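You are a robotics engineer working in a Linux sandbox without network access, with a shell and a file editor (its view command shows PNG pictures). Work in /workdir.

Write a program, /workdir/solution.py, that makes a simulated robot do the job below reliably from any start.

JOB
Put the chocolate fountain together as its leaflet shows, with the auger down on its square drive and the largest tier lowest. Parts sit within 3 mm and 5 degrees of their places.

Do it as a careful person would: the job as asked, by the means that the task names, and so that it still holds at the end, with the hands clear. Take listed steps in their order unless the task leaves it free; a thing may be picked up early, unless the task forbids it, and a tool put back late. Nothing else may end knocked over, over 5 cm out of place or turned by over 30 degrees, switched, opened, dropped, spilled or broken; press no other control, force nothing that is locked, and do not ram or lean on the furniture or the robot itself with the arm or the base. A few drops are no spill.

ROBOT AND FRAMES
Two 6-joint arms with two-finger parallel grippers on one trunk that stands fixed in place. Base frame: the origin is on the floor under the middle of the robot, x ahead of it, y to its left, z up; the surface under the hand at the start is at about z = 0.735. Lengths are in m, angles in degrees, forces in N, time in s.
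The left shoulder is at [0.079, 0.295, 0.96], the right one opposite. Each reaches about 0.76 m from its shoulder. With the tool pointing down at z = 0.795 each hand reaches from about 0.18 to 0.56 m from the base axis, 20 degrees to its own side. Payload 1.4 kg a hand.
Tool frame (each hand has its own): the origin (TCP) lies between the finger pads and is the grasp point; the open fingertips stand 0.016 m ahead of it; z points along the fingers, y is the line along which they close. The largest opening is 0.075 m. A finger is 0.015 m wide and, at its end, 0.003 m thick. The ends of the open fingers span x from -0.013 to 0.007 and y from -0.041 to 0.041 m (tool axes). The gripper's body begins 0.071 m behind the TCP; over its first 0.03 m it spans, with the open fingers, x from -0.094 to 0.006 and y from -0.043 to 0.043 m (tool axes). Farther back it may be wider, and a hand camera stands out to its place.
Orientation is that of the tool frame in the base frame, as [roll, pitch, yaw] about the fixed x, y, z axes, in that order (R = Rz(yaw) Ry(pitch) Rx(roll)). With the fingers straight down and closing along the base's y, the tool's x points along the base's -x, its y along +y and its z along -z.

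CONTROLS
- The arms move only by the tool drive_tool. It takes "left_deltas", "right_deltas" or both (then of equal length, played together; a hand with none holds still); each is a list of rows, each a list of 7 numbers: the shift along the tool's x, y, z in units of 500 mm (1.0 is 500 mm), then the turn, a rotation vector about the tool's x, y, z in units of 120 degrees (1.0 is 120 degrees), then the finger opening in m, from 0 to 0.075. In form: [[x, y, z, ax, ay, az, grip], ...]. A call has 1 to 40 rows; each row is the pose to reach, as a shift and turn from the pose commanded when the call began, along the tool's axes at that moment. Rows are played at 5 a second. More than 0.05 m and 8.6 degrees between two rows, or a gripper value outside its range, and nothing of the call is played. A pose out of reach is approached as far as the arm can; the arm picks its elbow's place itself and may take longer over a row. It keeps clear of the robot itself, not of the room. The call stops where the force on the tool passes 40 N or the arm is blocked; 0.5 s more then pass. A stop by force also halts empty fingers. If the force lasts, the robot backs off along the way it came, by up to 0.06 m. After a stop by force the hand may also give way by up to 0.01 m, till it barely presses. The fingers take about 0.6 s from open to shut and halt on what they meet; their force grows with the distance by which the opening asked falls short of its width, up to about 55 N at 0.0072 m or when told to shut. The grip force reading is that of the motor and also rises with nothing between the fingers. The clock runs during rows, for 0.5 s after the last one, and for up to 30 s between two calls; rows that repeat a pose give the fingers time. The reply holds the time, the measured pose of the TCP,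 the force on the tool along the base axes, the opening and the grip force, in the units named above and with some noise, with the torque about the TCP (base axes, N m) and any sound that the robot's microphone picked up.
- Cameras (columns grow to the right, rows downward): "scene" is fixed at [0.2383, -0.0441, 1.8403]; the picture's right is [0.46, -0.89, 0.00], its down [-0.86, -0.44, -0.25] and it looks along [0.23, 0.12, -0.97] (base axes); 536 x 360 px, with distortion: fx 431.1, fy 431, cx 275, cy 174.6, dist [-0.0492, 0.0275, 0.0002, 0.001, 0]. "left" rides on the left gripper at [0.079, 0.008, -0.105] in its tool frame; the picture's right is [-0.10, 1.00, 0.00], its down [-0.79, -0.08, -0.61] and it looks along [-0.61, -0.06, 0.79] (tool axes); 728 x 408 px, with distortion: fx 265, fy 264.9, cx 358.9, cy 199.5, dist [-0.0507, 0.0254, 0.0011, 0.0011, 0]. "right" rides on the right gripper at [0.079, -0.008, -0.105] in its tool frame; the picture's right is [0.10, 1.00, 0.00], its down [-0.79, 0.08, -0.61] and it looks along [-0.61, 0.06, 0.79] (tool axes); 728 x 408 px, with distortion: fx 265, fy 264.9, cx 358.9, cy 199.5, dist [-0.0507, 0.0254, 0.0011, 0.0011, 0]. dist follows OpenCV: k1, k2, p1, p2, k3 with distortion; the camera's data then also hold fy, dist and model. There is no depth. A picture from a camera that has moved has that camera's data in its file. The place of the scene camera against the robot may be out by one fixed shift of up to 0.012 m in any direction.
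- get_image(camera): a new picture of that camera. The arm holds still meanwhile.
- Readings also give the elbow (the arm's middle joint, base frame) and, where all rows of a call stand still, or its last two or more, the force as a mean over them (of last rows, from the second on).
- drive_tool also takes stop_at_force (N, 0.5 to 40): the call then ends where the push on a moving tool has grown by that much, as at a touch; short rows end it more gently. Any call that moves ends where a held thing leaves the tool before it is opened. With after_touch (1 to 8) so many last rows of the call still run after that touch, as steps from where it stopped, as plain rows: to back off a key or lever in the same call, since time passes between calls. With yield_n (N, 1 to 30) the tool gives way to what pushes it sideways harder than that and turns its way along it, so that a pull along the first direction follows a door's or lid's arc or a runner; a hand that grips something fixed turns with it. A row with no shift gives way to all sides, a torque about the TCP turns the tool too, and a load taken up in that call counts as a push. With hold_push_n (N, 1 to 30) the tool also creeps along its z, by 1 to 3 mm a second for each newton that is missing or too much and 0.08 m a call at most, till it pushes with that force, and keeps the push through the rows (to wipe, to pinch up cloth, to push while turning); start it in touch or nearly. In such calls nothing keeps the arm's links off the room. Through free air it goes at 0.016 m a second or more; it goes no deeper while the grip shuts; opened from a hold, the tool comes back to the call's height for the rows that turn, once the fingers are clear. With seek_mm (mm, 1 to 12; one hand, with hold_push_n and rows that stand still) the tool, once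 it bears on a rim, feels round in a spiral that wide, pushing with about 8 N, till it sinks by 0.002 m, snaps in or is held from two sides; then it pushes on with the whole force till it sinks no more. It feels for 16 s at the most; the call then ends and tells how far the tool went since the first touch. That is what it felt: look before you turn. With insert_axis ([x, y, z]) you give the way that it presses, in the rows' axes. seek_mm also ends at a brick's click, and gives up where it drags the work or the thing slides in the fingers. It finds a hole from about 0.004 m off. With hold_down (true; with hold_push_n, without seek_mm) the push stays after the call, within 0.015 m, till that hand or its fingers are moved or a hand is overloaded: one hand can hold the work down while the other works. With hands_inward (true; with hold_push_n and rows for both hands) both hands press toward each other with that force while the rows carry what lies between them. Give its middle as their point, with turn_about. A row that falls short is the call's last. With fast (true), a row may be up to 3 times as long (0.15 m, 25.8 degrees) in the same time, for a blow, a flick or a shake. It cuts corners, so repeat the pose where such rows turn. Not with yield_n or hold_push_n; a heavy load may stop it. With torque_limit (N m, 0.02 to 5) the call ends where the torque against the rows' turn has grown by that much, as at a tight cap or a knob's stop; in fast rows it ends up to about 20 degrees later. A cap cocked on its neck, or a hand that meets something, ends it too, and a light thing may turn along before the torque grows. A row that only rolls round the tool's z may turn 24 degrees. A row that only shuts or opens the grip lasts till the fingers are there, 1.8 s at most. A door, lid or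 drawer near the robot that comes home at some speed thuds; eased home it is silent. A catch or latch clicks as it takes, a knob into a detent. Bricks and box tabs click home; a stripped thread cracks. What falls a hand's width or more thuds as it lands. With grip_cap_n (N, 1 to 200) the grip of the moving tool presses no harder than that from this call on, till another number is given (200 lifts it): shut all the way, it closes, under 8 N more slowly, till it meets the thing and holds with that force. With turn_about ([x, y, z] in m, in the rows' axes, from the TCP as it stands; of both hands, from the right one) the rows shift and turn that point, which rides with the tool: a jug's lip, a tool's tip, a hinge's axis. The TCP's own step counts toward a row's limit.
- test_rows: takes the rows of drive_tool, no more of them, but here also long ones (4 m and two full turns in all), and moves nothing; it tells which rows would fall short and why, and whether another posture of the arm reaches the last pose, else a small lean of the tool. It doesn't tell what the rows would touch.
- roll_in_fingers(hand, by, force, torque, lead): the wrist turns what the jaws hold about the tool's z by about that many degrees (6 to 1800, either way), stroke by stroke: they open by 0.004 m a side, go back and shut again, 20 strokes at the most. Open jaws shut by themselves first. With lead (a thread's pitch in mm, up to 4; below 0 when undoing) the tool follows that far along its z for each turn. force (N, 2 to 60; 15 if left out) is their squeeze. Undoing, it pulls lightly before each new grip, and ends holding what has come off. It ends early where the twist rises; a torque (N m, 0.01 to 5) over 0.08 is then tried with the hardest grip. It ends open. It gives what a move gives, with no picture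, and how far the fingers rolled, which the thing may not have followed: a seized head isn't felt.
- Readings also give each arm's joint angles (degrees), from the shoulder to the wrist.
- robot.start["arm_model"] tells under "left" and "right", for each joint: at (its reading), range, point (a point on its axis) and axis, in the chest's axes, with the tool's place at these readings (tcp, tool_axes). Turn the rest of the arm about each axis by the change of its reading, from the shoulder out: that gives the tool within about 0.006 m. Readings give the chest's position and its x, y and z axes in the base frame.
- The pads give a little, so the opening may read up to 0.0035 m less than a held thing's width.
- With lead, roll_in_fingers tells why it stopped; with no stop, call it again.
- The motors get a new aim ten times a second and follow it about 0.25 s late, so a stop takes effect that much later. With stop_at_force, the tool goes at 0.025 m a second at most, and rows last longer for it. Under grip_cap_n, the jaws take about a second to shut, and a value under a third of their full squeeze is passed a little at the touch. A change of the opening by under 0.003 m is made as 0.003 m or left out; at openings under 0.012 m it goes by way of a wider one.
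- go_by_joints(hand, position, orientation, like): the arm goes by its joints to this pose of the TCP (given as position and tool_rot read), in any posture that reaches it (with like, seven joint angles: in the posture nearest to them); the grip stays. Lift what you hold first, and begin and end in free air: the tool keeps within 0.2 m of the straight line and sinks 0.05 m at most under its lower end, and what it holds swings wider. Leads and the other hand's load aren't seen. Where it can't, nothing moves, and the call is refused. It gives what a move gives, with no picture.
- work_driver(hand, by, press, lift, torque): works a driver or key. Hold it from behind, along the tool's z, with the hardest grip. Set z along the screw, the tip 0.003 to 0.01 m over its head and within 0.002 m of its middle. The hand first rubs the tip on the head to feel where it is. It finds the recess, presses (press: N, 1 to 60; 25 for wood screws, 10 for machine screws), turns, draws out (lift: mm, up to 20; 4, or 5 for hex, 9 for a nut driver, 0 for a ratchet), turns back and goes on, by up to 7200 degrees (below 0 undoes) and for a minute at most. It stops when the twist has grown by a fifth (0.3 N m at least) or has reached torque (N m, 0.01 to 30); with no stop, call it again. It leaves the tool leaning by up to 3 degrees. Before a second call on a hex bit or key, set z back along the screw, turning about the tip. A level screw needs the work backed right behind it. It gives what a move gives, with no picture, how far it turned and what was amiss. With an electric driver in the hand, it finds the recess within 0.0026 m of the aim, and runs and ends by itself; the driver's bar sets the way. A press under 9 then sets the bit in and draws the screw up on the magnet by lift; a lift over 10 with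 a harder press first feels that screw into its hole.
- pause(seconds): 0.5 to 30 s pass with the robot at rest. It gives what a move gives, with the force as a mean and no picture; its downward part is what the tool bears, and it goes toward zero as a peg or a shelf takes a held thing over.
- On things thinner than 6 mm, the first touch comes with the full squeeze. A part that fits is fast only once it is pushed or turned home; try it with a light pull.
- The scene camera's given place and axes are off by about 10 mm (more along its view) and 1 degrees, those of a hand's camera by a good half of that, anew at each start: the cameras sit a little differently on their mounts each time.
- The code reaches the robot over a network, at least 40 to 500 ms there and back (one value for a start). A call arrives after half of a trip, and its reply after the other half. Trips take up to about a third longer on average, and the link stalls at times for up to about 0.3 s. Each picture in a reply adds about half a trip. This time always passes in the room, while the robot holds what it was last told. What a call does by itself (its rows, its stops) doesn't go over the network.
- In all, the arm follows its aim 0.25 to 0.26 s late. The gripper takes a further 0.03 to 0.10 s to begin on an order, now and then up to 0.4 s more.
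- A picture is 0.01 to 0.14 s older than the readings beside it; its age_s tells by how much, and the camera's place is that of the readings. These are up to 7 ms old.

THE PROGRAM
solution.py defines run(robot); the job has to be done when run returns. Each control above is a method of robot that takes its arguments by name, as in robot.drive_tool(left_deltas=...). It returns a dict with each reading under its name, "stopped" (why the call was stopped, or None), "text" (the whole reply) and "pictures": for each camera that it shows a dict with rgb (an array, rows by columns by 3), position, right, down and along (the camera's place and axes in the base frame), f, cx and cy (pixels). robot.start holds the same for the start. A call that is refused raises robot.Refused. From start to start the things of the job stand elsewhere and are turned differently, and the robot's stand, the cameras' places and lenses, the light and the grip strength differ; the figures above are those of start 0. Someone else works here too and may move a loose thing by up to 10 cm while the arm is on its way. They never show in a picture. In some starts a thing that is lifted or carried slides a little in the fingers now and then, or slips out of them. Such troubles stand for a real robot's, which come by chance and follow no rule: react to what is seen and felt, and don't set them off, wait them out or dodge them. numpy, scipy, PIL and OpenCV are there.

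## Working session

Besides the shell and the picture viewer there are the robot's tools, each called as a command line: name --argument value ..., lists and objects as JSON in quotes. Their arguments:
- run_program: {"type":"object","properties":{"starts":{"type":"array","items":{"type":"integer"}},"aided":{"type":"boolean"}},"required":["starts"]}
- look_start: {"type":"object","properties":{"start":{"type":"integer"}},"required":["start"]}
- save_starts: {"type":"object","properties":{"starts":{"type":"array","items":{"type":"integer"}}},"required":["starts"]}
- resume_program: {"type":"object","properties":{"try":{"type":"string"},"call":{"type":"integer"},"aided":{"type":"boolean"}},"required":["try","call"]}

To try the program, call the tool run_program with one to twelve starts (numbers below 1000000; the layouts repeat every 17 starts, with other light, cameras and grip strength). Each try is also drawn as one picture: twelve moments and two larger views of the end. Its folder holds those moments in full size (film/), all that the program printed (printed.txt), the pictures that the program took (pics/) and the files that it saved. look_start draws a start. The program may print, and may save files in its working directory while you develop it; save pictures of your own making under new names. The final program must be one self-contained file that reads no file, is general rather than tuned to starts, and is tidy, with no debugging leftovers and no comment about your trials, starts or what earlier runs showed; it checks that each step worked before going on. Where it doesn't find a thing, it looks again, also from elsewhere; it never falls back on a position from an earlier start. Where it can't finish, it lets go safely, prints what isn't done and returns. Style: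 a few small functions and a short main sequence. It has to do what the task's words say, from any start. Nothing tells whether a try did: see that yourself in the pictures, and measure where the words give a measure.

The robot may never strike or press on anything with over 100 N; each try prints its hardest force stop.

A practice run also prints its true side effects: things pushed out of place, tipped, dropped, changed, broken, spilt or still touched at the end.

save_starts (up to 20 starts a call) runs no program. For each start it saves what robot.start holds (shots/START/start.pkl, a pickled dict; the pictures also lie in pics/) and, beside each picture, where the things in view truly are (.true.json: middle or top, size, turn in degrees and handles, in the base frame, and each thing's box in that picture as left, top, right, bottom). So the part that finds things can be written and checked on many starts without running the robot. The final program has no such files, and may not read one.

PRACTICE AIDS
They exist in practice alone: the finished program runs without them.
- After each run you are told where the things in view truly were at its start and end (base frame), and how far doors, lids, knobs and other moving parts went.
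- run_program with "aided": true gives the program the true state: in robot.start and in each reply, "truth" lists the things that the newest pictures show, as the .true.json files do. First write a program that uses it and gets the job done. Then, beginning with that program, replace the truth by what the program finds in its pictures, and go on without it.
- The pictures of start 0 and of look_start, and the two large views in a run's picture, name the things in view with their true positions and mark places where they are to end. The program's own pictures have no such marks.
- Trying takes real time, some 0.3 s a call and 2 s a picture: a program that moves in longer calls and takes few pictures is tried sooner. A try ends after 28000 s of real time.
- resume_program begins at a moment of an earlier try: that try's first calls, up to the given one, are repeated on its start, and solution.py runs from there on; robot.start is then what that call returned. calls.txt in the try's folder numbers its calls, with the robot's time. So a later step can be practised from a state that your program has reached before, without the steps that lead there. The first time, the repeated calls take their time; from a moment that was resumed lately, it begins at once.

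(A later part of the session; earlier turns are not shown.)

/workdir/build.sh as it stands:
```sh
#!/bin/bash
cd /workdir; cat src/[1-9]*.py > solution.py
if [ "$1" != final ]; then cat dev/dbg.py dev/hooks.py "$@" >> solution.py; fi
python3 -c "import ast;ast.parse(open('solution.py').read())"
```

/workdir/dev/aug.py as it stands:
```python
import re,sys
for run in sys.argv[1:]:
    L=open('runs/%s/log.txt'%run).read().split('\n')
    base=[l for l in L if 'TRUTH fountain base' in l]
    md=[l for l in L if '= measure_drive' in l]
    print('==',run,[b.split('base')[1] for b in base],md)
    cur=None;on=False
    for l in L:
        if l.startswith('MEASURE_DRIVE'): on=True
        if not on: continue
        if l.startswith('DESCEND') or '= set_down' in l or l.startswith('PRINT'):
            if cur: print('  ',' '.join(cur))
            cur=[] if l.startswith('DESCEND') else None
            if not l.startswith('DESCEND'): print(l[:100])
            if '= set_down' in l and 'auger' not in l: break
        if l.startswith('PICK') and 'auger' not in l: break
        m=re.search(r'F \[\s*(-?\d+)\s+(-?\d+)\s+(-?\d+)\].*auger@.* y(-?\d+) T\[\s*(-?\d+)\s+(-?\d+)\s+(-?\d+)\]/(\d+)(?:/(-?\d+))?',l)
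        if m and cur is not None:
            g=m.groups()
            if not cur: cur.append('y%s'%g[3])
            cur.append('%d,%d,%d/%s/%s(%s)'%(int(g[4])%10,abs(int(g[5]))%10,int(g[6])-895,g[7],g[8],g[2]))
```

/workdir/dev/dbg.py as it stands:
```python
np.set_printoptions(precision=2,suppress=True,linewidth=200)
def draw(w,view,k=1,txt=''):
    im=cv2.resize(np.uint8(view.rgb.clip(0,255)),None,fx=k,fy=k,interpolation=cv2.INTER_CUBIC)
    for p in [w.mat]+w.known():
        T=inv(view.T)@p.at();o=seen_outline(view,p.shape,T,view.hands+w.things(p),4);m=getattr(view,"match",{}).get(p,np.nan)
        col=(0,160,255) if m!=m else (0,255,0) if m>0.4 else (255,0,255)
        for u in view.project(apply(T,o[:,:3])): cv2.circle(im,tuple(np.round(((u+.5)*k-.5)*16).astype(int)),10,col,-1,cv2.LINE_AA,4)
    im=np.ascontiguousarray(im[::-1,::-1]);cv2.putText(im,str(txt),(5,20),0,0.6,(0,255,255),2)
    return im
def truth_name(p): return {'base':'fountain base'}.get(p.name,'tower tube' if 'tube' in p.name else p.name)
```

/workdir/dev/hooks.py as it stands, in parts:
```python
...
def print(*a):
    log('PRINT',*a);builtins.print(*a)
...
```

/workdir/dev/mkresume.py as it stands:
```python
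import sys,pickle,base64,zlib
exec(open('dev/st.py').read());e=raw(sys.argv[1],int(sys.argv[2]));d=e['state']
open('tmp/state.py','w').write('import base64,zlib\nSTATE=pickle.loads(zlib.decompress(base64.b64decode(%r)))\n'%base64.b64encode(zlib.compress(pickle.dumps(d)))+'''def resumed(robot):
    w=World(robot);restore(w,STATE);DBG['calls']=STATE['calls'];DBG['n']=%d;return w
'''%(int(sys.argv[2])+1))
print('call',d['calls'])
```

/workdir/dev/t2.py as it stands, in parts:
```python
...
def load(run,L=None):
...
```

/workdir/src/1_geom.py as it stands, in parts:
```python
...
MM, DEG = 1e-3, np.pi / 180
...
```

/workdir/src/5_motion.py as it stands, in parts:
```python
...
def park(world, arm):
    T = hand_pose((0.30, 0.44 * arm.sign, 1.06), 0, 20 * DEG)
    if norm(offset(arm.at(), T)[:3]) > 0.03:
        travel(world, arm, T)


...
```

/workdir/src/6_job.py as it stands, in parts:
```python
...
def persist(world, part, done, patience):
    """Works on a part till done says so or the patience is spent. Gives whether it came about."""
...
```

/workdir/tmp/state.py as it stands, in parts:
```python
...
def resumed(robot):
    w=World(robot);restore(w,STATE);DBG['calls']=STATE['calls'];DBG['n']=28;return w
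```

```bash
cd /workdir && sed -i "s/if l.startswith('MEASURE_DRIVE'): on=True/if l.startswith('MEASURE_DRIVE') or l.startswith('PLAN auger'): on=True/" dev/aug.py && python3 dev/aug.py 031_start174; grep TRUTH runs/031_start174/log.txt | grep base; grep -n "PICK auger" -A12 runs/030_start172/log.txt | grep look | cut -c1-60
```

```text
== 031_start174 [' (0.358, 0.018, 0.787) 0 176.0'] []
   y0 8,9,34/0/-80(-1) 7,8,34/0/-80(1) 9,7,34/0/-80(1) 8,7,29/0/-80(-1) 8,7,24/0/-80(-1) 7,8,18/0/-80(-1) 8,8,17/0/-80(2) 0,7,17/2/-81(5) 1,5,16/3/-86(1)
   y-6 9,7,18/1/-87(-1) 9,7,16/1/-88(0) 9,8,16/0/-88(3) 9,8,16/0/-88(4) 9,7,16/1/-88(4) 0,7,16/1/-82(3) 0,8,17/1/-76(3) 0,8,17/1/-70(3)
   y13 8,8,19/1/-71(-1) 6,8,19/2/-72(0) 6,6,22/2/-72(0) 6,7,21/2/-72(-1) 7,6,18/1/-72(0) 8,5,18/1/-72(3) 9,5,18/1/-72(3) 8,6,18/1/-72(2) 8,6,18/1/-72(1) 8,6,18/1/-72(5) 8,6,18/0/-78(4) 7,6,18/0/-83(3) 7,7,18/0/-89(4) 7,9,9/1/-95(-1) 7,9,1/1/-95(-2) 7,9,0/1/-94(2)
 = set_down auger@[ 0.4 -0.3 -0.3] t[-0.2  0.3] y0
PRINT True
      TRUTH fountain base (0.358, 0.018, 0.787) 0 176.0
115-    look 38 l c97 basi:94 auge:71 medi:92 crow:75 mat:92
117-    look 39 l c99 base:94 basi:85 auge:72 medi:96 mat:94
120-    look 40 l c102 base:91 basi:85 auge:69 medi:96 mat:9
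122-    look 41 l c104 basi:92 auge:66 medi:90 crow:75 mat:9
```

```bash
cd /workdir && export OMP_NUM_THREADS=1 OPENBLAS_NUM_THREADS=1 && sed -n 122,126p runs/030_start172/log.txt | cut -c1-80; python3 dev/mkresume.py 030_start172 42 && cat > tmp/x.py <<'E'
def run(robot):
    w=resumed(robot);w.due=w.auger;w.drive_turn-=7*DEG
    print(persist(w,w.auger,seated,10))
    w.due=w.parts[3]
    print(persist(w,w.due,seated,10))
    for a in w.arms: park(w,a)
E
./build.sh tmp/state.py tmp/x.py
```

```text
    look 41 l c104 basi:92 auge:66 medi:90 crow:75 mat:92 d [-0.1  0.6 -0.2] aug
CARRY left c104 rt352
PLAN auger   c104 rt352
 = plan ('left', 'tilts', [30, 30], 'q', [array([ 21.,   5., 102.,  45.,  80., -
  drive l t224/355 [ 369   39 1015] e [-0.   2.5  1.5] L [0. 0. 0.] F [ 0 -1  1]
call 107
```

```bash
cd /workdir && export OMP_NUM_THREADS=1 OPENBLAS_NUM_THREADS=1 && python3 dev/mkresume.py 030_start172 41 && ./build.sh tmp/state.py tmp/x.py
```

```text
call 104
```

resume_program --try "030_start172" --call 104 --aided true

```text
start 172: the program ran to its end; ended at 463 s after 122 calls; force stops 0; side effects: none; picture: runs/032_start172/film.png
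truly, at the start (base frame, m): fountain base middle [0.386, 0.03, 0.787], turned -90.0 degrees; tower tube middle [0.222, 0.17, 0.777], turned 77.0 degrees; basin middle [0.387, 0.305, 0.763], turned -90.0 degrees; tower tube middle [0.193, 0.051, 0.777], turned -19.0 degrees; auger middle [0.416, 0.155, 0.833], turned -90.0 degrees; medium tier middle [0.289, -0.156, 0.763], turned -91.0 degrees; large tier middle [0.399, -0.308, 0.763], turned -18.0 degrees; tower tube middle [0.34, 0.146, 0.777], turned 142.0 degrees; crown middle [0.39, -0.163, 0.759], turned -15.0 degrees; small tier middle [0.259, -0.27, 0.763], turned -90.0 degrees; fountain board middle [0.326, 0.03, 0.753], turned -90.0 degrees; fountain leaflet middle [0.622, 0.017, 0.868], turned -85.0 degrees
truly, at the end (base frame, m): fountain base middle [0.386, 0.03, 0.787], turned -90.0 degrees; tower tube middle [0.222, 0.17, 0.777], turned 77.0 degrees; basin middle [0.385, 0.03, 0.813], turned -142.0 degrees; tower tube middle [0.386, 0.03, 0.849], turned 63.0 degrees; auger middle [0.385, 0.03, 0.895], turned -90.0 degrees; medium tier middle [0.289, -0.156, 0.763], turned -91.0 degrees; large tier middle [0.399, -0.308, 0.763], turned -18.0 degrees; tower tube middle [0.34, 0.146, 0.777], turned 142.0 degrees; crown middle [0.39, -0.163, 0.759], turned -15.0 degrees; small tier middle [0.259, -0.27, 0.763], turned -90.0 degrees
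True
True
```

```bash
cd /workdir && python3 dev/aug.py 032_start172 | head; cp -r src bak/src033; ./build.sh final; cp solution.py bak/final033.py; awk 'length>120' solution.py | wc -l; python3 -m pyflakes solution.py 2>&1 | head; cat dev/fin.py dev/ends.py
```

```text
== 032_start172 [' (0.386, 0.03, 0.787) 0 -90.0'] []
   y-0 4,0,35/0/-98(0) 5,9,35/0/-98(0) 5,0,29/0/-98(-2) 6,9,28/0/-98(-1) 5,9,23/0/-98(-1) 6,9,16/0/-98(2) 5,0,16/0/-97(4) 6,9,16/0/-103(3)
   y-6 6,9,17/1/-103(-1) 5,0,20/1/-103(1) 6,9,20/0/-103(0) 5,0,20/1/-103(1) 6,9,18/0/-103(1) 6,9,17/0/-103(1) 5,0,17/0/-103(4) 5,0,16/0/-103(4) 6,0,16/0/-97(3) 6,9,7/1/-91(-1) 6,9,0/1/-91(2)
 = set_down auger@[-0.1  0.3 -0.7] t[-0.1  0.1] y0
PRINT True
0
python3.13: No module named pyflakes
# final truths from the logs: offsets from the base axis
import sys,re,glob,numpy as np
for f in sorted(glob.glob('runs/%s*/log.txt'%sys.argv[1])):
    T=[(n,np.array(eval(c)),int(t)) for n,c,t in re.findall(r'TRUTH ([a-z ]+) (\([^)]*\)) (\d+)',open(f).read())]
    b=[c for n,c,t in T if n=='fountain base'][-1];D={}
    for n,c,t in T:
        if np.hypot(*(c-b)[:2])<0.02: D[n[:5]+('%d'%round((c[2]-0.849)/0.05) if 'tube' in n else '')]=((c-b)[:2]*1000).round().astype(int).tolist(),t
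    print(f.split('/')[1],' '.join('%s%s%s'%(k,str(v[0]).replace(' ',''),'/%d'%v[1] if v[1] else '') for k,v in D.items() if k!='fount'))
import sys,glob,cv2,numpy as np
fs=sorted(glob.glob('runs/%s_*/film.png'%sys.argv[1]));ims=[]
for f in fs:
    im=cv2.imread(f)[400:600,960:1280];im=cv2.resize(im[10:170,40:280],None,fx=2,fy=2,interpolation=cv2.INTER_CUBIC)
    cv2.putText(im,f.split('/')[1],(5,20),0,0.6,(0,255,255),2);ims.append(im)
while len(ims)%4: ims.append(0*ims[0])
cv2.imwrite('tmp/ends.png',np.vstack([np.hstack(ims[i:i+4]) for i in range(0,len(ims),4)]))
```

run_program --starts '[188,189,190,191,192,193,194,195,196,197,198,199]' --aided false

```text
start 188: the program ran to its end; ended at 991 s after 413 calls; force stops 0; side effects: none; picture: runs/033_start188/film.png
truly, at the start (base frame, m): fountain base middle [0.433, 0.007, 0.787], turned -89.0 degrees; tower tube middle [0.257, 0.284, 0.777], turned 150.0 degrees; basin middle [0.433, 0.378, 0.763], turned -82.0 degrees; tower tube middle [0.296, 0.148, 0.777], turned 5.0 degrees; auger middle [0.462, 0.132, 0.833], turned -89.0 degrees; medium tier middle [0.307, -0.147, 0.763], turned -21.0 degrees; large tier middle [0.535, -0.308, 0.763], turned 70.0 degrees; tower tube middle [0.45, 0.239, 0.777], turned 173.0 degrees; crown middle [0.437, -0.134, 0.759], turned 166.0 degrees; small tier middle [0.391, -0.29, 0.763], turned -104.0 degrees; fountain board middle [0.373, 0.006, 0.753], turned -89.0 degrees; fountain leaflet middle [0.699, 0.061, 0.868], turned -102.0 degrees
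truly, at the end (base frame, m): fountain base middle [0.433, 0.007, 0.787], turned -89.0 degrees; tower tube middle [0.433, 0.008, 0.899], turned -176.0 degrees; basin middle [0.433, 0.008, 0.813], turned -163.0 degrees; medium tier middle [0.433, 0.008, 0.903], turned -79.0 degrees; large tier middle [0.434, 0.008, 0.853], turned 64.0 degrees; tower tube middle [0.434, 0.009, 0.949], turned 124.0 degrees; crown middle [0.434, 0.009, 0.981], turned 176.0 degrees; small tier middle [0.434, 0.009, 0.953], turned -55.0 degrees
upper tube: it is no longer where it was
The fountain is complete.

start 189: the program ran to its end; ended at 821 s after 443 calls; force stops 0; side effects: none; picture: runs/033_start189/film.png
truly, at the start (base frame, m): fountain base middle [0.386, 0.03, 0.787], turned -90.0 degrees; tower tube middle [0.222, 0.17, 0.777], turned 77.0 degrees; basin middle [0.387, 0.305, 0.763], turned -90.0 degrees; tower tube middle [0.193, 0.051, 0.777], turned -19.0 degrees; auger middle [0.416, 0.155, 0.833], turned -90.0 degrees; medium tier middle [0.289, -0.156, 0.763], turned -91.0 degrees; large tier middle [0.399, -0.308, 0.763], turned -18.0 degrees; tower tube middle [0.34, 0.146, 0.777], turned 142.0 degrees; crown middle [0.39, -0.163, 0.759], turned -15.0 degrees; small tier middle [0.259, -0.27, 0.763], turned -90.0 degrees; fountain board middle [0.326, 0.03, 0.753], turned -90.0 degrees; fountain leaflet middle [0.622, 0.017, 0.868], turned -85.0 degrees
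truly, at the end (base frame, m): fountain base middle [0.386, 0.03, 0.787], turned -90.0 degrees; tower tube middle [0.385, 0.03, 0.899], turned 141.0 degrees; basin middle [0.386, 0.03, 0.813], turned -130.0 degrees; medium tier middle [0.385, 0.03, 0.903], turned -140.0 degrees; large tier middle [0.385, 0.03, 0.853], turned -3.0 degrees; tower tube middle [0.385, 0.03, 0.949], turned 153.0 degrees; crown middle [0.385, 0.031, 0.981], turned 18.0 degrees; small tier middle [0.385, 0.031, 0.953], turned -128.0 degrees
auger: it slipped out of the fingers
The fountain is complete.

start 190: the program ran to its end; ended at 985 s after 426 calls; force stops 0; side effects: none; picture: runs/033_start190/film.png
truly, at the start (base frame, m): fountain base middle [0.385, 0.025, 0.787], turned -90.0 degrees; tower tube middle [0.428, 0.211, 0.777], turned -169.0 degrees; basin middle [0.435, 0.369, 0.763], turned 135.0 degrees; tower tube middle [0.261, 0.471, 0.755], turned -12.0 degrees; auger middle [0.415, 0.15, 0.833], turned -90.0 degrees; medium tier middle [0.275, -0.145, 0.763], turned -90.0 degrees; large tier middle [0.435, -0.274, 0.763], turned 89.0 degrees; tower tube middle [0.347, 0.144, 0.777], turned 56.0 degrees; crown middle [0.255, 0.032, 0.759], turned -128.0 degrees; small tier middle [0.253, -0.295, 0.763], turned -54.0 degrees; fountain board middle [0.325, 0.025, 0.753], turned -90.0 degrees; fountain leaflet middle [0.641, -0.033, 0.868], turned -83.0 degrees
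truly, at the end (base frame, m): fountain base middle [0.385, 0.025, 0.787], turned -90.0 degrees; tower tube middle [0.384, 0.025, 0.949], turned 178.0 degrees; basin middle [0.385, 0.026, 0.813], turned 65.0 degrees; medium tier middle [0.385, 0.025, 0.903], turned -147.0 degrees; large tier middle [0.385, 0.025, 0.853], turned 106.0 degrees; tower tube middle [0.385, 0.025, 0.899], turned 64.0 degrees; crown middle [0.384, 0.025, 0.981], turned -48.0 degrees; small tier middle [0.384, 0.025, 0.953], turned -5.0 degrees
The fountain is complete.

start 191: the program ran to its end; ended at 841 s after 409 calls; force stops 0; side effects: none; picture: runs/033_start191/film.png
truly, at the start (base frame, m): fountain base middle [0.358, 0.018, 0.787], turned 176.0 degrees; tower tube middle [0.234, 0.336, 0.777], turned -16.0 degrees; basin middle [0.372, 0.354, 0.763], turned -79.0 degrees; tower tube middle [0.413, 0.193, 0.777], turned -22.0 degrees; auger middle [0.409, 0.131, 0.833], turned -90.0 degrees; medium tier middle [0.267, -0.163, 0.763], turned -90.0 degrees; large tier middle [0.396, -0.269, 0.763], turned -90.0 degrees; tower tube middle [0.192, 0.199, 0.777], turned -157.0 degrees; crown middle [0.393, -0.145, 0.759], turned 95.0 degrees; small tier middle [0.254, -0.354, 0.763], turned -157.0 degrees; fountain board middle [0.318, 0.006, 0.753], turned -90.0 degrees; fountain leaflet middle [0.642, -0.083, 0.868], turned -103.0 degrees
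truly, at the end (base frame, m): fountain base middle [0.358, 0.018, 0.787], turned 176.0 degrees; basin middle [0.358, 0.018, 0.813], turned 171.0 degrees; tower tube middle [0.358, 0.019, 0.949], turned -19.0 degrees; medium tier middle [0.358, 0.018, 0.903], turned -119.0 degrees; large tier middle [0.358, 0.018, 0.853], turned -102.0 degrees; tower tube middle [0.358, 0.018, 0.899], turned -126.0 degrees; crown middle [0.358, 0.019, 0.981], turned 126.0 degrees; small tier middle [0.358, 0.018, 0.953], turned -17.0 degrees
The fountain is complete.

start 192: the program ran to its end; ended at 781 s after 398 calls; force stops 0; side effects: none; picture: runs/033_start192/film.png
truly, at the start (base frame, m): fountain base middle [0.435, -0.125, 0.787], turned -90.0 degrees; tower tube middle [0.308, 0.016, 0.777], turned 119.0 degrees; basin middle [0.446, 0.183, 0.763], turned -7.0 degrees; tower tube middle [0.261, -0.093, 0.777], turned -40.0 degrees; auger middle [0.465, 0.0, 0.833], turned -90.0 degrees; medium tier middle [0.325, -0.295, 0.763], turned -90.0 degrees; large tier middle [0.528, -0.467, 0.76], turned 77.0 degrees; tower tube middle [0.238, 0.046, 0.777], turned 92.0 degrees; crown middle [0.28, -0.179, 0.759], turned 55.0 degrees; small tier middle [0.31, -0.425, 0.763], turned -90.0 degrees; fountain board middle [0.375, -0.125, 0.753], turned -90.0 degrees; fountain leaflet middle [0.679, -0.087, 0.868], turned -87.0 degrees
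truly, at the end (base frame, m): fountain base middle [0.435, -0.125, 0.787], turned -90.0 degrees; basin middle [0.435, -0.125, 0.813], turned -47.0 degrees; tower tube middle [0.435, -0.124, 0.899], turned -113.0 degrees; auger middle [0.435, -0.125, 0.895], turned -90.0 degrees; medium tier middle [0.436, -0.124, 0.903], turned -143.0 degrees; large tier middle [0.436, -0.124, 0.853], turned 133.0 degrees; tower tube middle [0.435, -0.125, 0.949], turned 12.0 degrees; crown middle [0.436, -0.126, 0.981], turned -19.0 degrees; small tier middle [0.435, -0.125, 0.953], turned 25.0 degrees
The fountain is complete.

start 193: the program ran to its end; ended at 789 s after 408 calls; force stops 0; side effects: none; picture: runs/033_start193/film.png
truly, at the start (base frame, m): fountain base middle [0.406, 0.012, 0.787], turned -170.0 degrees; tower tube middle [0.381, 0.342, 0.777], turned -11.0 degrees; basin middle [0.535, 0.25, 0.763], turned -90.0 degrees; tower tube middle [0.39, 0.212, 0.777], turned -90.0 degrees; auger middle [0.565, 0.1, 0.833], turned -90.0 degrees; medium tier middle [0.411, -0.183, 0.763], turned 162.0 degrees; large tier middle [0.558, -0.363, 0.763], turned -147.0 degrees; tower tube middle [0.36, 0.135, 0.777], turned -73.0 degrees; crown middle [0.539, -0.137, 0.759], turned 170.0 degrees; small tier middle [0.41, -0.325, 0.763], turned -90.0 degrees; fountain board middle [0.475, -0.025, 0.753], turned -90.0 degrees
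truly, at the end (base frame, m): fountain base middle [0.406, 0.012, 0.787], turned -170.0 degrees; basin middle [0.405, 0.012, 0.813], turned -139.0 degrees; tower tube middle [0.406, 0.013, 0.949], turned -109.0 degrees; auger middle [0.406, 0.012, 0.895], turned -80.0 degrees; medium tier middle [0.406, 0.012, 0.903], turned 163.0 degrees; large tier middle [0.404, 0.013, 0.853], turned -132.0 degrees; tower tube middle [0.405, 0.013, 0.899], turned -40.0 degrees; crown middle [0.406, 0.013, 0.981], turned -155.0 degrees; small tier middle [0.405, 0.012, 0.953], turned -45.0 degrees
medium tier: it is no longer where it was
The fountain is complete.

start 194: the program ran to its end; ended at 710 s after 381 calls; force stops 0; side effects: none; picture: runs/033_start194/film.png
truly, at the start (base frame, m): fountain base middle [0.385, 0.025, 0.787], turned -90.0 degrees; tower tube middle [0.263, 0.027, 0.777], turned -159.0 degrees; basin middle [0.385, 0.3, 0.763], turned -90.0 degrees; tower tube middle [0.226, 0.097, 0.777], turned 78.0 degrees; auger middle [0.415, 0.15, 0.833], turned -90.0 degrees; medium tier middle [0.275, -0.145, 0.763], turned -90.0 degrees; large tier middle [0.403, -0.267, 0.763], turned -90.0 degrees; tower tube middle [0.234, 0.381, 0.777], turned 31.0 degrees; crown middle [0.391, -0.12, 0.759], turned 23.0 degrees; small tier middle [0.26, -0.323, 0.763], turned 130.0 degrees; fountain board middle [0.325, 0.025, 0.753], turned -90.0 degrees; fountain leaflet middle [0.645, 0.09, 0.868], turned -89.0 degrees
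truly, at the end (base frame, m): fountain base middle [0.385, 0.025, 0.787], turned -90.0 degrees; tower tube middle [0.385, 0.026, 0.899], turned -151.0 degrees; basin middle [0.385, 0.026, 0.813], turned -130.0 degrees; auger middle [0.385, 0.025, 0.895], turned -90.0 degrees; medium tier middle [0.385, 0.026, 0.903], turned -142.0 degrees; large tier middle [0.384, 0.025, 0.853], turned -70.0 degrees; tower tube middle [0.385, 0.026, 0.949], turned -115.0 degrees; crown middle [0.385, 0.025, 0.981], turned 33.0 degrees; small tier middle [0.385, 0.025, 0.953], turned -100.0 degrees
The fountain is complete.

start 195: the program ran to its end; ended at 788 s after 410 calls; force stops 0; side effects: none; picture: runs/033_start195/film.png
truly, at the start (base frame, m): fountain base middle [0.535, 0.025, 0.787], turned -90.0 degrees; tower tube middle [0.367, 0.263, 0.777], turned -46.0 degrees; basin middle [0.533, 0.352, 0.763], turned -88.0 degrees; tower tube middle [0.457, 0.184, 0.777], turned -72.0 degrees; auger middle [0.565, 0.15, 0.833], turned -90.0 degrees; medium tier middle [0.393, -0.093, 0.763], turned -88.0 degrees; large tier middle [0.618, -0.305, 0.763], turned -169.0 degrees; tower tube middle [0.373, 0.348, 0.777], turned 178.0 degrees; crown middle [0.518, -0.108, 0.759], turned -166.0 degrees; small tier middle [0.434, -0.303, 0.763], turned -14.0 degrees; fountain board middle [0.475, 0.025, 0.753], turned -90.0 degrees
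truly, at the end (base frame, m): fountain base middle [0.535, 0.025, 0.787], turned -90.0 degrees; basin middle [0.535, 0.026, 0.813], turned -168.0 degrees; tower tube middle [0.535, 0.026, 0.899], turned -88.0 degrees; auger middle [0.535, 0.025, 0.895], turned -90.0 degrees; medium tier middle [0.536, 0.026, 0.903], turned -60.0 degrees; large tier middle [0.535, 0.026, 0.853], turned -163.0 degrees; tower tube middle [0.535, 0.026, 0.949], turned 75.0 degrees; crown middle [0.535, 0.025, 0.981], turned -163.0 degrees; small tier middle [0.535, 0.026, 0.953], turned 28.0 degrees
The fountain is complete.

start 196: the program ran to its end; ended at 824 s after 399 calls; force stops 0; side effects: none; picture: runs/033_start196/film.png
truly, at the start (base frame, m): fountain base middle [0.381, -0.086, 0.787], turned -90.0 degrees; tower tube middle [0.232, 0.277, 0.777], turned -124.0 degrees; basin middle [0.425, 0.276, 0.763], turned -116.0 degrees; tower tube middle [0.197, 0.092, 0.777], turned -146.0 degrees; auger middle [0.412, 0.039, 0.833], turned -90.0 degrees; medium tier middle [0.27, -0.255, 0.763], turned -90.0 degrees; large tier middle [0.4, -0.361, 0.763], turned -90.0 degrees; tower tube middle [0.234, 0.02, 0.777], turned 146.0 degrees; crown middle [0.44, -0.208, 0.759], turned -84.0 degrees; small tier middle [0.272, -0.4, 0.763], turned -99.0 degrees; fountain board middle [0.321, -0.085, 0.753], turned -90.0 degrees; fountain leaflet middle [0.636, -0.107, 0.868], turned -84.0 degrees
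truly, at the end (base frame, m): fountain base middle [0.381, -0.086, 0.787], turned -90.0 degrees; tower tube middle [0.38, -0.086, 0.949], turned 161.0 degrees; basin middle [0.38, -0.085, 0.813], turned -166.0 degrees; tower tube middle [0.38, -0.085, 0.899], turned 86.0 degrees; auger middle [0.381, -0.086, 0.895], turned -90.0 degrees; medium tier middle [0.38, -0.086, 0.903], turned -133.0 degrees; large tier middle [0.381, -0.085, 0.853], turned -118.0 degrees; crown middle [0.381, -0.086, 0.981], turned -122.0 degrees; small tier middle [0.38, -0.086, 0.953], turned 32.0 degrees
The fountain is complete.

start 197: the program ran to its end; ended at 716 s after 393 calls; force stops 0; side effects: none; picture: runs/033_start197/film.png
truly, at the start (base frame, m): fountain base middle [0.483, -0.025, 0.787], turned -89.0 degrees; tower tube middle [0.272, 0.401, 0.756], turned -172.0 degrees; basin middle [0.435, 0.295, 0.763], turned 74.0 degrees; tower tube middle [0.338, 0.081, 0.777], turned -89.0 degrees; auger middle [0.512, 0.1, 0.833], turned -89.0 degrees; medium tier middle [0.375, -0.196, 0.763], turned -89.0 degrees; large tier middle [0.502, -0.362, 0.763], turned 128.0 degrees; tower tube middle [0.438, 0.101, 0.777], turned -149.0 degrees; crown middle [0.296, -0.002, 0.759], turned -74.0 degrees; small tier middle [0.536, -0.17, 0.763], turned 141.0 degrees; fountain board middle [0.423, -0.026, 0.753], turned -89.0 degrees
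truly, at the end (base frame, m): fountain base middle [0.483, -0.025, 0.787], turned -89.0 degrees; tower tube middle [0.483, -0.025, 0.899], turned 117.0 degrees; basin middle [0.483, -0.026, 0.813], turned 14.0 degrees; auger middle [0.483, -0.025, 0.895], turned -90.0 degrees; medium tier middle [0.483, -0.025, 0.903], turned -93.0 degrees; large tier middle [0.483, -0.025, 0.853], turned 138.0 degrees; tower tube middle [0.484, -0.024, 0.949], turned -153.0 degrees; crown middle [0.484, -0.024, 0.981], turned -124.0 degrees; small tier middle [0.484, -0.025, 0.953], turned 151.0 degrees
The fountain is complete.

start 198: the program ran to its end; ended at 763 s after 416 calls; force stops 0; side effects: none; picture: runs/033_start198/film.png
truly, at the start (base frame, m): fountain base middle [0.435, 0.025, 0.787], turned -90.0 degrees; tower tube middle [0.365, 0.244, 0.777], turned -118.0 degrees; basin middle [0.415, 0.415, 0.761], turned -5.0 degrees; tower tube middle [0.281, 0.098, 0.777], turned 112.0 degrees; auger middle [0.465, 0.15, 0.833], turned -90.0 degrees; medium tier middle [0.476, -0.279, 0.763], turned 103.0 degrees; large tier middle [0.328, -0.333, 0.763], turned 169.0 degrees; tower tube middle [0.289, 0.279, 0.777], turned 84.0 degrees; crown middle [0.411, -0.119, 0.759], turned 14.0 degrees; small tier middle [0.265, -0.033, 0.763], turned -164.0 degrees; fountain board middle [0.375, 0.025, 0.753], turned -90.0 degrees; fountain leaflet middle [0.673, 0.019, 0.868], turned -92.0 degrees
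truly, at the end (base frame, m): fountain base middle [0.435, 0.025, 0.787], turned -90.0 degrees; tower tube middle [0.434, 0.026, 0.949], turned -118.0 degrees; basin middle [0.435, 0.025, 0.813], turned -85.0 degrees; auger middle [0.435, 0.025, 0.895], turned -90.0 degrees; medium tier middle [0.434, 0.026, 0.903], turned 144.0 degrees; large tier middle [0.434, 0.026, 0.853], turned 157.0 degrees; tower tube middle [0.434, 0.026, 0.899], turned 127.0 degrees; crown middle [0.434, 0.026, 0.981], turned 37.0 degrees; small tier middle [0.435, 0.026, 0.953], turned -112.0 degrees
medium tier: it is no longer where it was
The fountain is complete.

start 199: the program ran to its end; ended at 784 s after 427 calls; force stops 0; side effects: none; picture: runs/033_start199/film.png
truly, at the start (base frame, m): fountain base middle [0.432, 0.044, 0.787], turned -89.0 degrees; tower tube middle [0.269, 0.38, 0.777], turned -56.0 degrees; basin middle [0.434, 0.382, 0.763], turned -108.0 degrees; tower tube middle [0.259, 0.128, 0.777], turned -154.0 degrees; auger middle [0.46, 0.169, 0.833], turned -89.0 degrees; medium tier middle [0.31, -0.136, 0.763], turned -145.0 degrees; large tier middle [0.462, -0.313, 0.763], turned 111.0 degrees; tower tube middle [0.422, -0.087, 0.777], turned -133.0 degrees; crown middle [0.3, 0.005, 0.759], turned -53.0 degrees; small tier middle [0.289, -0.289, 0.763], turned 17.0 degrees; fountain board middle [0.372, 0.043, 0.753], turned -89.0 degrees; fountain leaflet middle [0.684, 0.049, 0.868], turned -87.0 degrees
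truly, at the end (base frame, m): fountain base middle [0.432, 0.044, 0.787], turned -89.0 degrees; tower tube middle [0.432, 0.043, 0.949], turned 172.0 degrees; basin middle [0.431, 0.043, 0.813], turned 172.0 degrees; auger middle [0.432, 0.043, 0.895], turned -89.0 degrees; medium tier middle [0.431, 0.042, 0.903], turned 161.0 degrees; large tier middle [0.432, 0.044, 0.853], turned 133.0 degrees; tower tube middle [0.432, 0.043, 0.899], turned -140.0 degrees; crown middle [0.432, 0.043, 0.981], turned -22.0 degrees; small tier middle [0.432, 0.043, 0.953], turned -3.0 degrees
crown: it slipped out of the fingers
The fountain is complete.
```

```bash
cd /workdir && python3 dev/ends.py 033 && ls runs/033_start188 runs/033_start188/film
```

```text
runs/033_start188:
calls.txt
film
film.png
pics
printed.txt
solution.py

runs/033_start188/film:
00_0s.png
01_31s.png
02_100s.png
03_136s.png
04_192s.png
05_240s.png
06_334s.png
07_417s.png
08_583s.png
09_721s.png
10_937s.png
11_991s.png
```

View /workdir/tmp/ends.png

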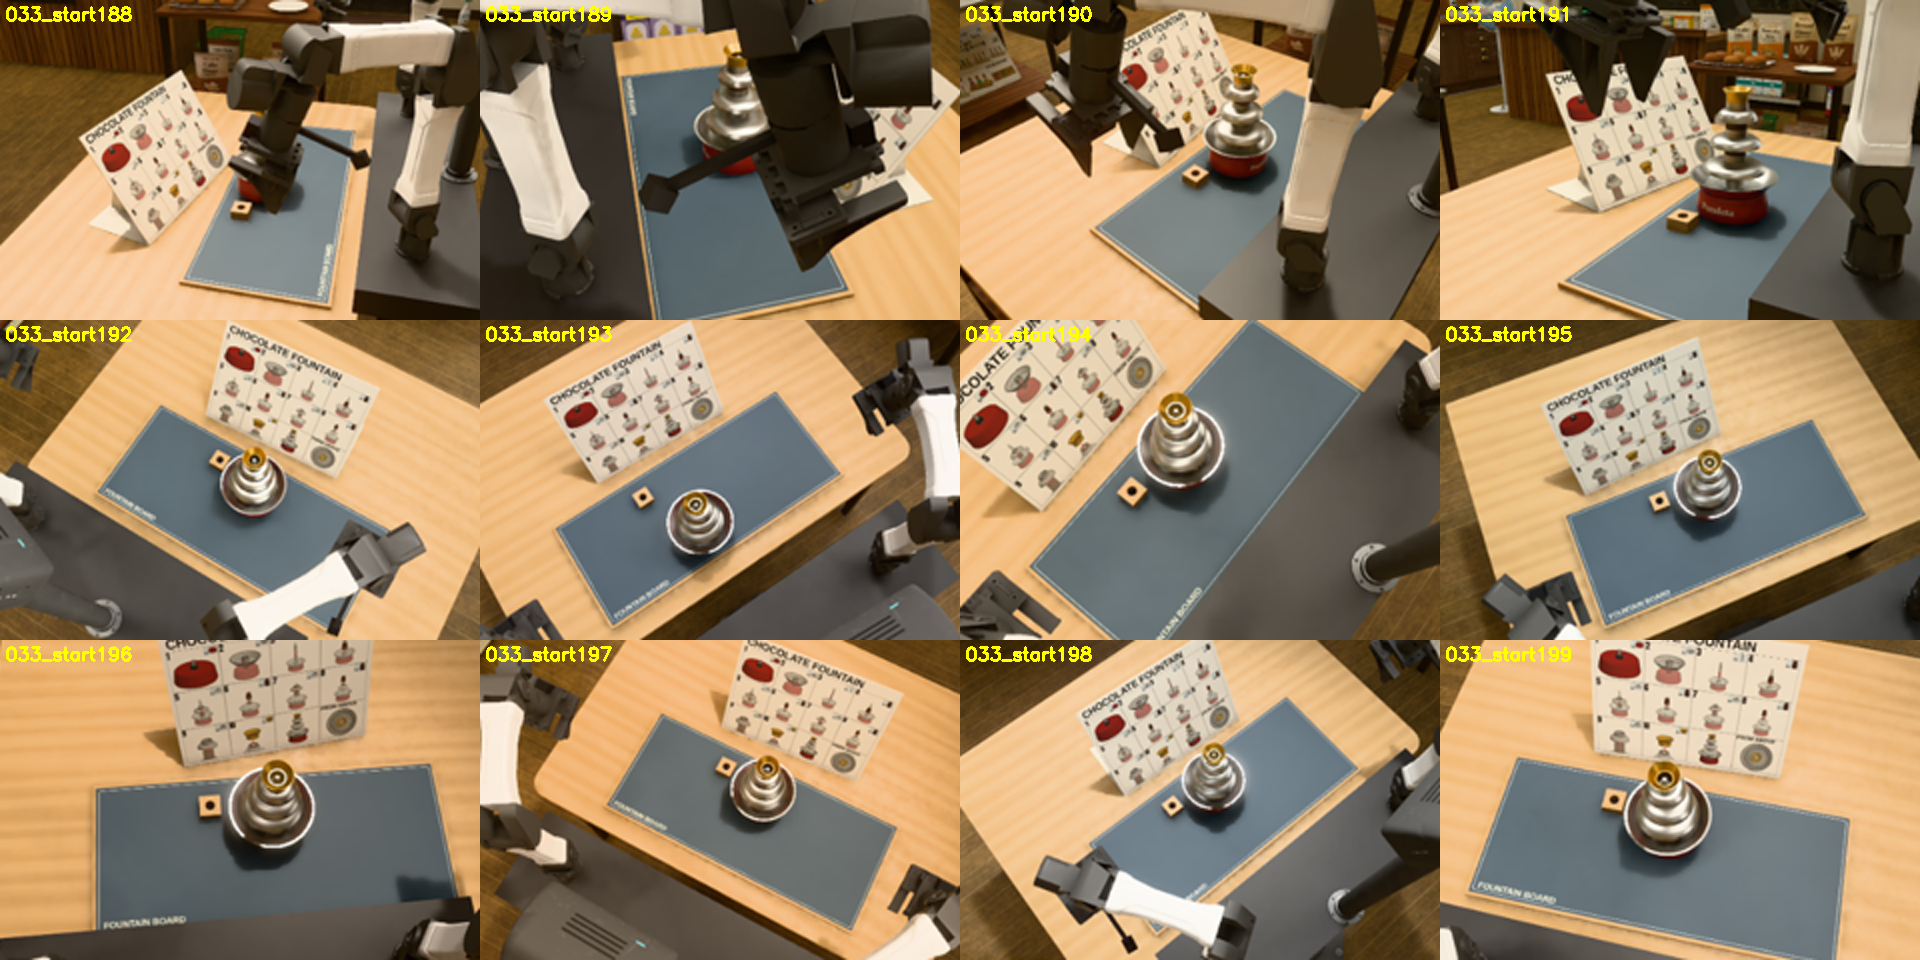

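View /workdir/runs/033_start189/film.png

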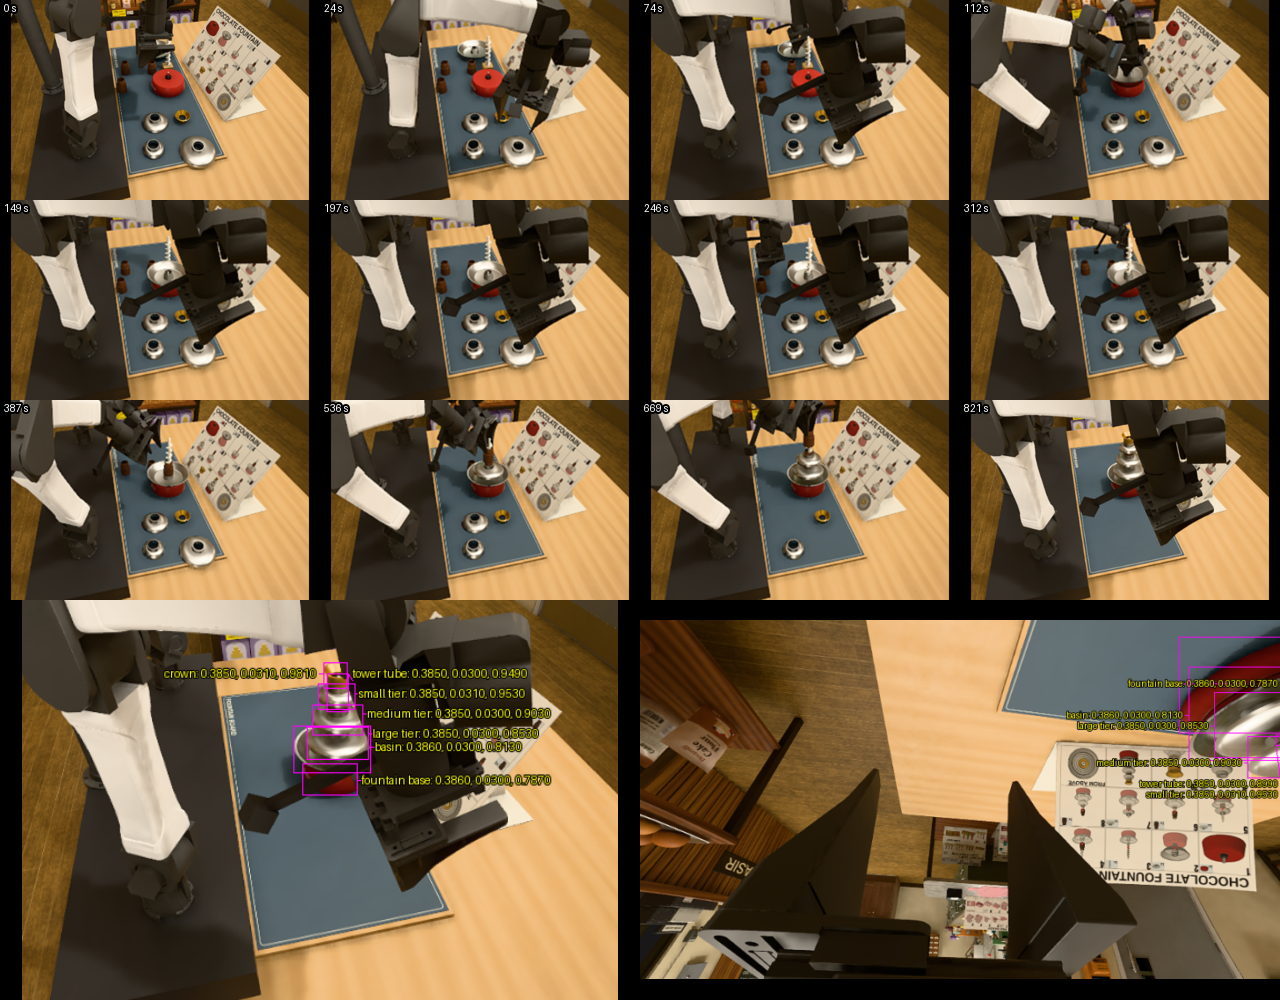

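```bash
cd /workdir && cat > dev/tips.py <<'E'
import sys,glob,cv2,numpy as np
rows=[]
for d in sorted(glob.glob('runs/%s_*'%sys.argv[1])):
    if len(sys.argv)>2 and d.split('start')[1] not in sys.argv[2:]: continue
    fs=sorted(glob.glob(d+'/pics/*.png'))[-2:];row=[]
    for f in fs:
        import json
        im=cv2.imread(f);c=json.load(open(f[:-4]+'.json'))
        if not rows and not row: print(c)
        row.append(im[::-1,::-1].copy());cv2.putText(row[-1],d[5:]+' '+f.split('/')[-1],(5,20),0,0.6,(0,255,255),2)
    rows.append(np.hstack(row))
cv2.imwrite('tmp/tips.png',np.vstack(rows))
E
python3 dev/tips.py 033 188 189 190 191; ls runs/033_start188/pics | tail -4; ls runs/033_start188/pics | wc -l
```

```text
{'position': [0.2086, 0.2255, 0.9722], 'right': [0.7514, 0.6561, 0.0699], 'down': [0.033, -0.143, 0.9891], 'along': [0.659, -0.7409, -0.1292], 'f': 265.0, 'cx': 358.9, 'cy': 199.5, 'fy': 264.9, 'dist': [-0.0507, 0.0254, 0.0011, 0.0011, 0], 'model': 'radial', 'age_s': 0.049}
458_left.json
458_left.png
460_right.json
460_right.png
300
```

View /workdir/tmp/tips.png

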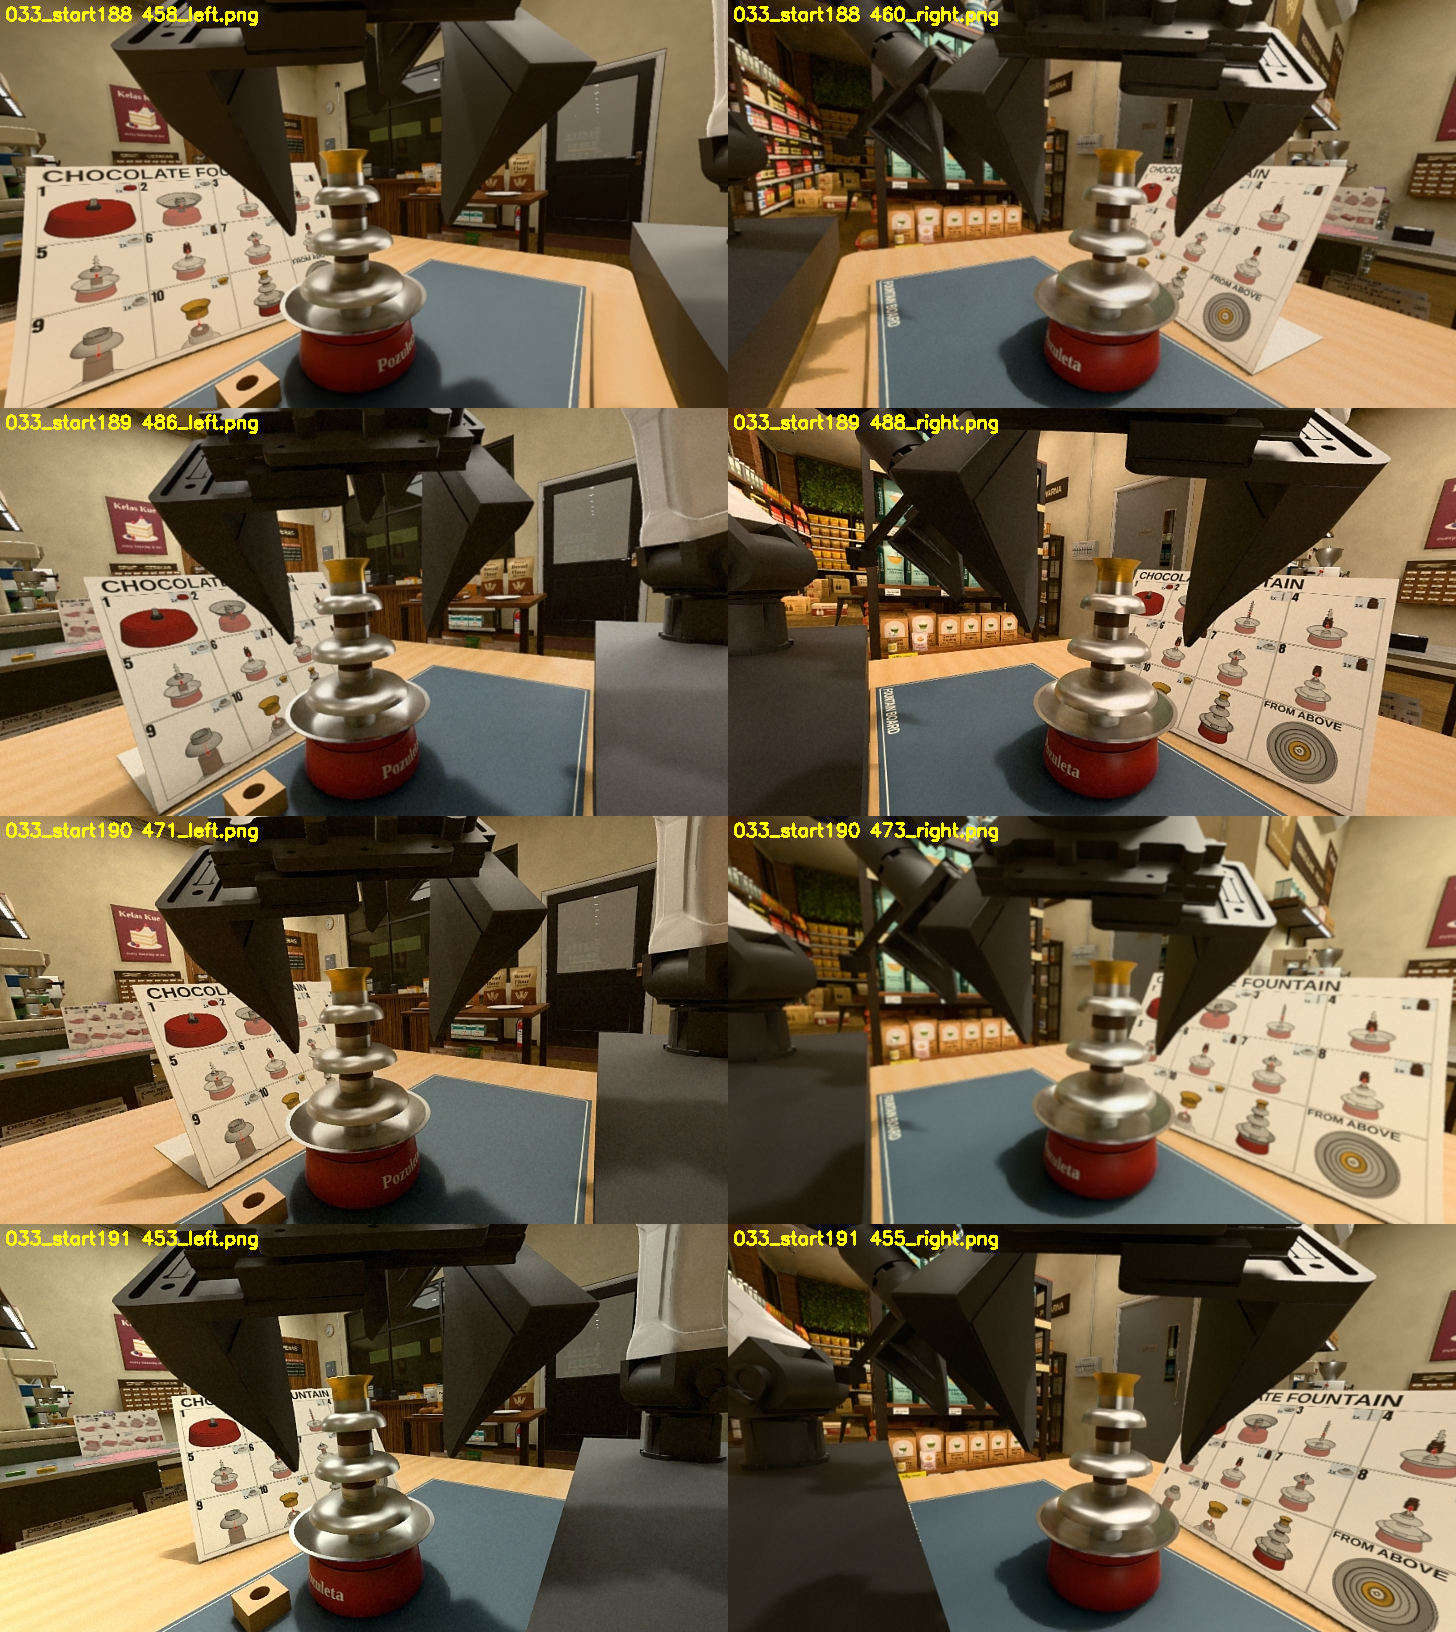

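```bash
cd /workdir && cat > dev/tips.py <<'E'
import sys,glob,cv2,json,numpy as np
rows=[]
for a in sys.argv[2:]:
    s,x,y=a.split(',');d='runs/%s_start%s'%(sys.argv[1],s);row=[]
    for f in sorted(glob.glob(d+'/pics/*.png'))[-17:-9]:
        im=cv2.imread(f);c=json.load(open(f[:-4]+'.json'));p=np.array([float(x),float(y),0.975])-c['position']
        z=p@c['along'];u=(c['cx']+c['f']*(p@c['right'])/z,c['cy']+c['f']*(p@c['down'])/z)
        if z<0.05 or not(0<u[0]<728 and 0<u[1]<408): continue
        n=int(0.1*c['f']/z);t=cv2.resize(cv2.getRectSubPix(im,(n,n),u),(240,240),interpolation=cv2.INTER_CUBIC)[::-1,::-1].copy()
        cv2.putText(t,s+' '+f.split('/')[-1],(5,20),0,0.5,(0,255,255),1);row.append(t)
    row=(row+[np.zeros((240,240,3),np.uint8)]*4)[:4];rows.append(np.hstack(row))
cv2.imwrite('tmp/tips.png',np.vstack(rows))
E
python3 dev/tips.py 033 188,0.433,0.007 189,0.386,0.03 190,0.385,0.025 191,0.358,0.018 194,0.385,0.025
```

```text
(no output)
```

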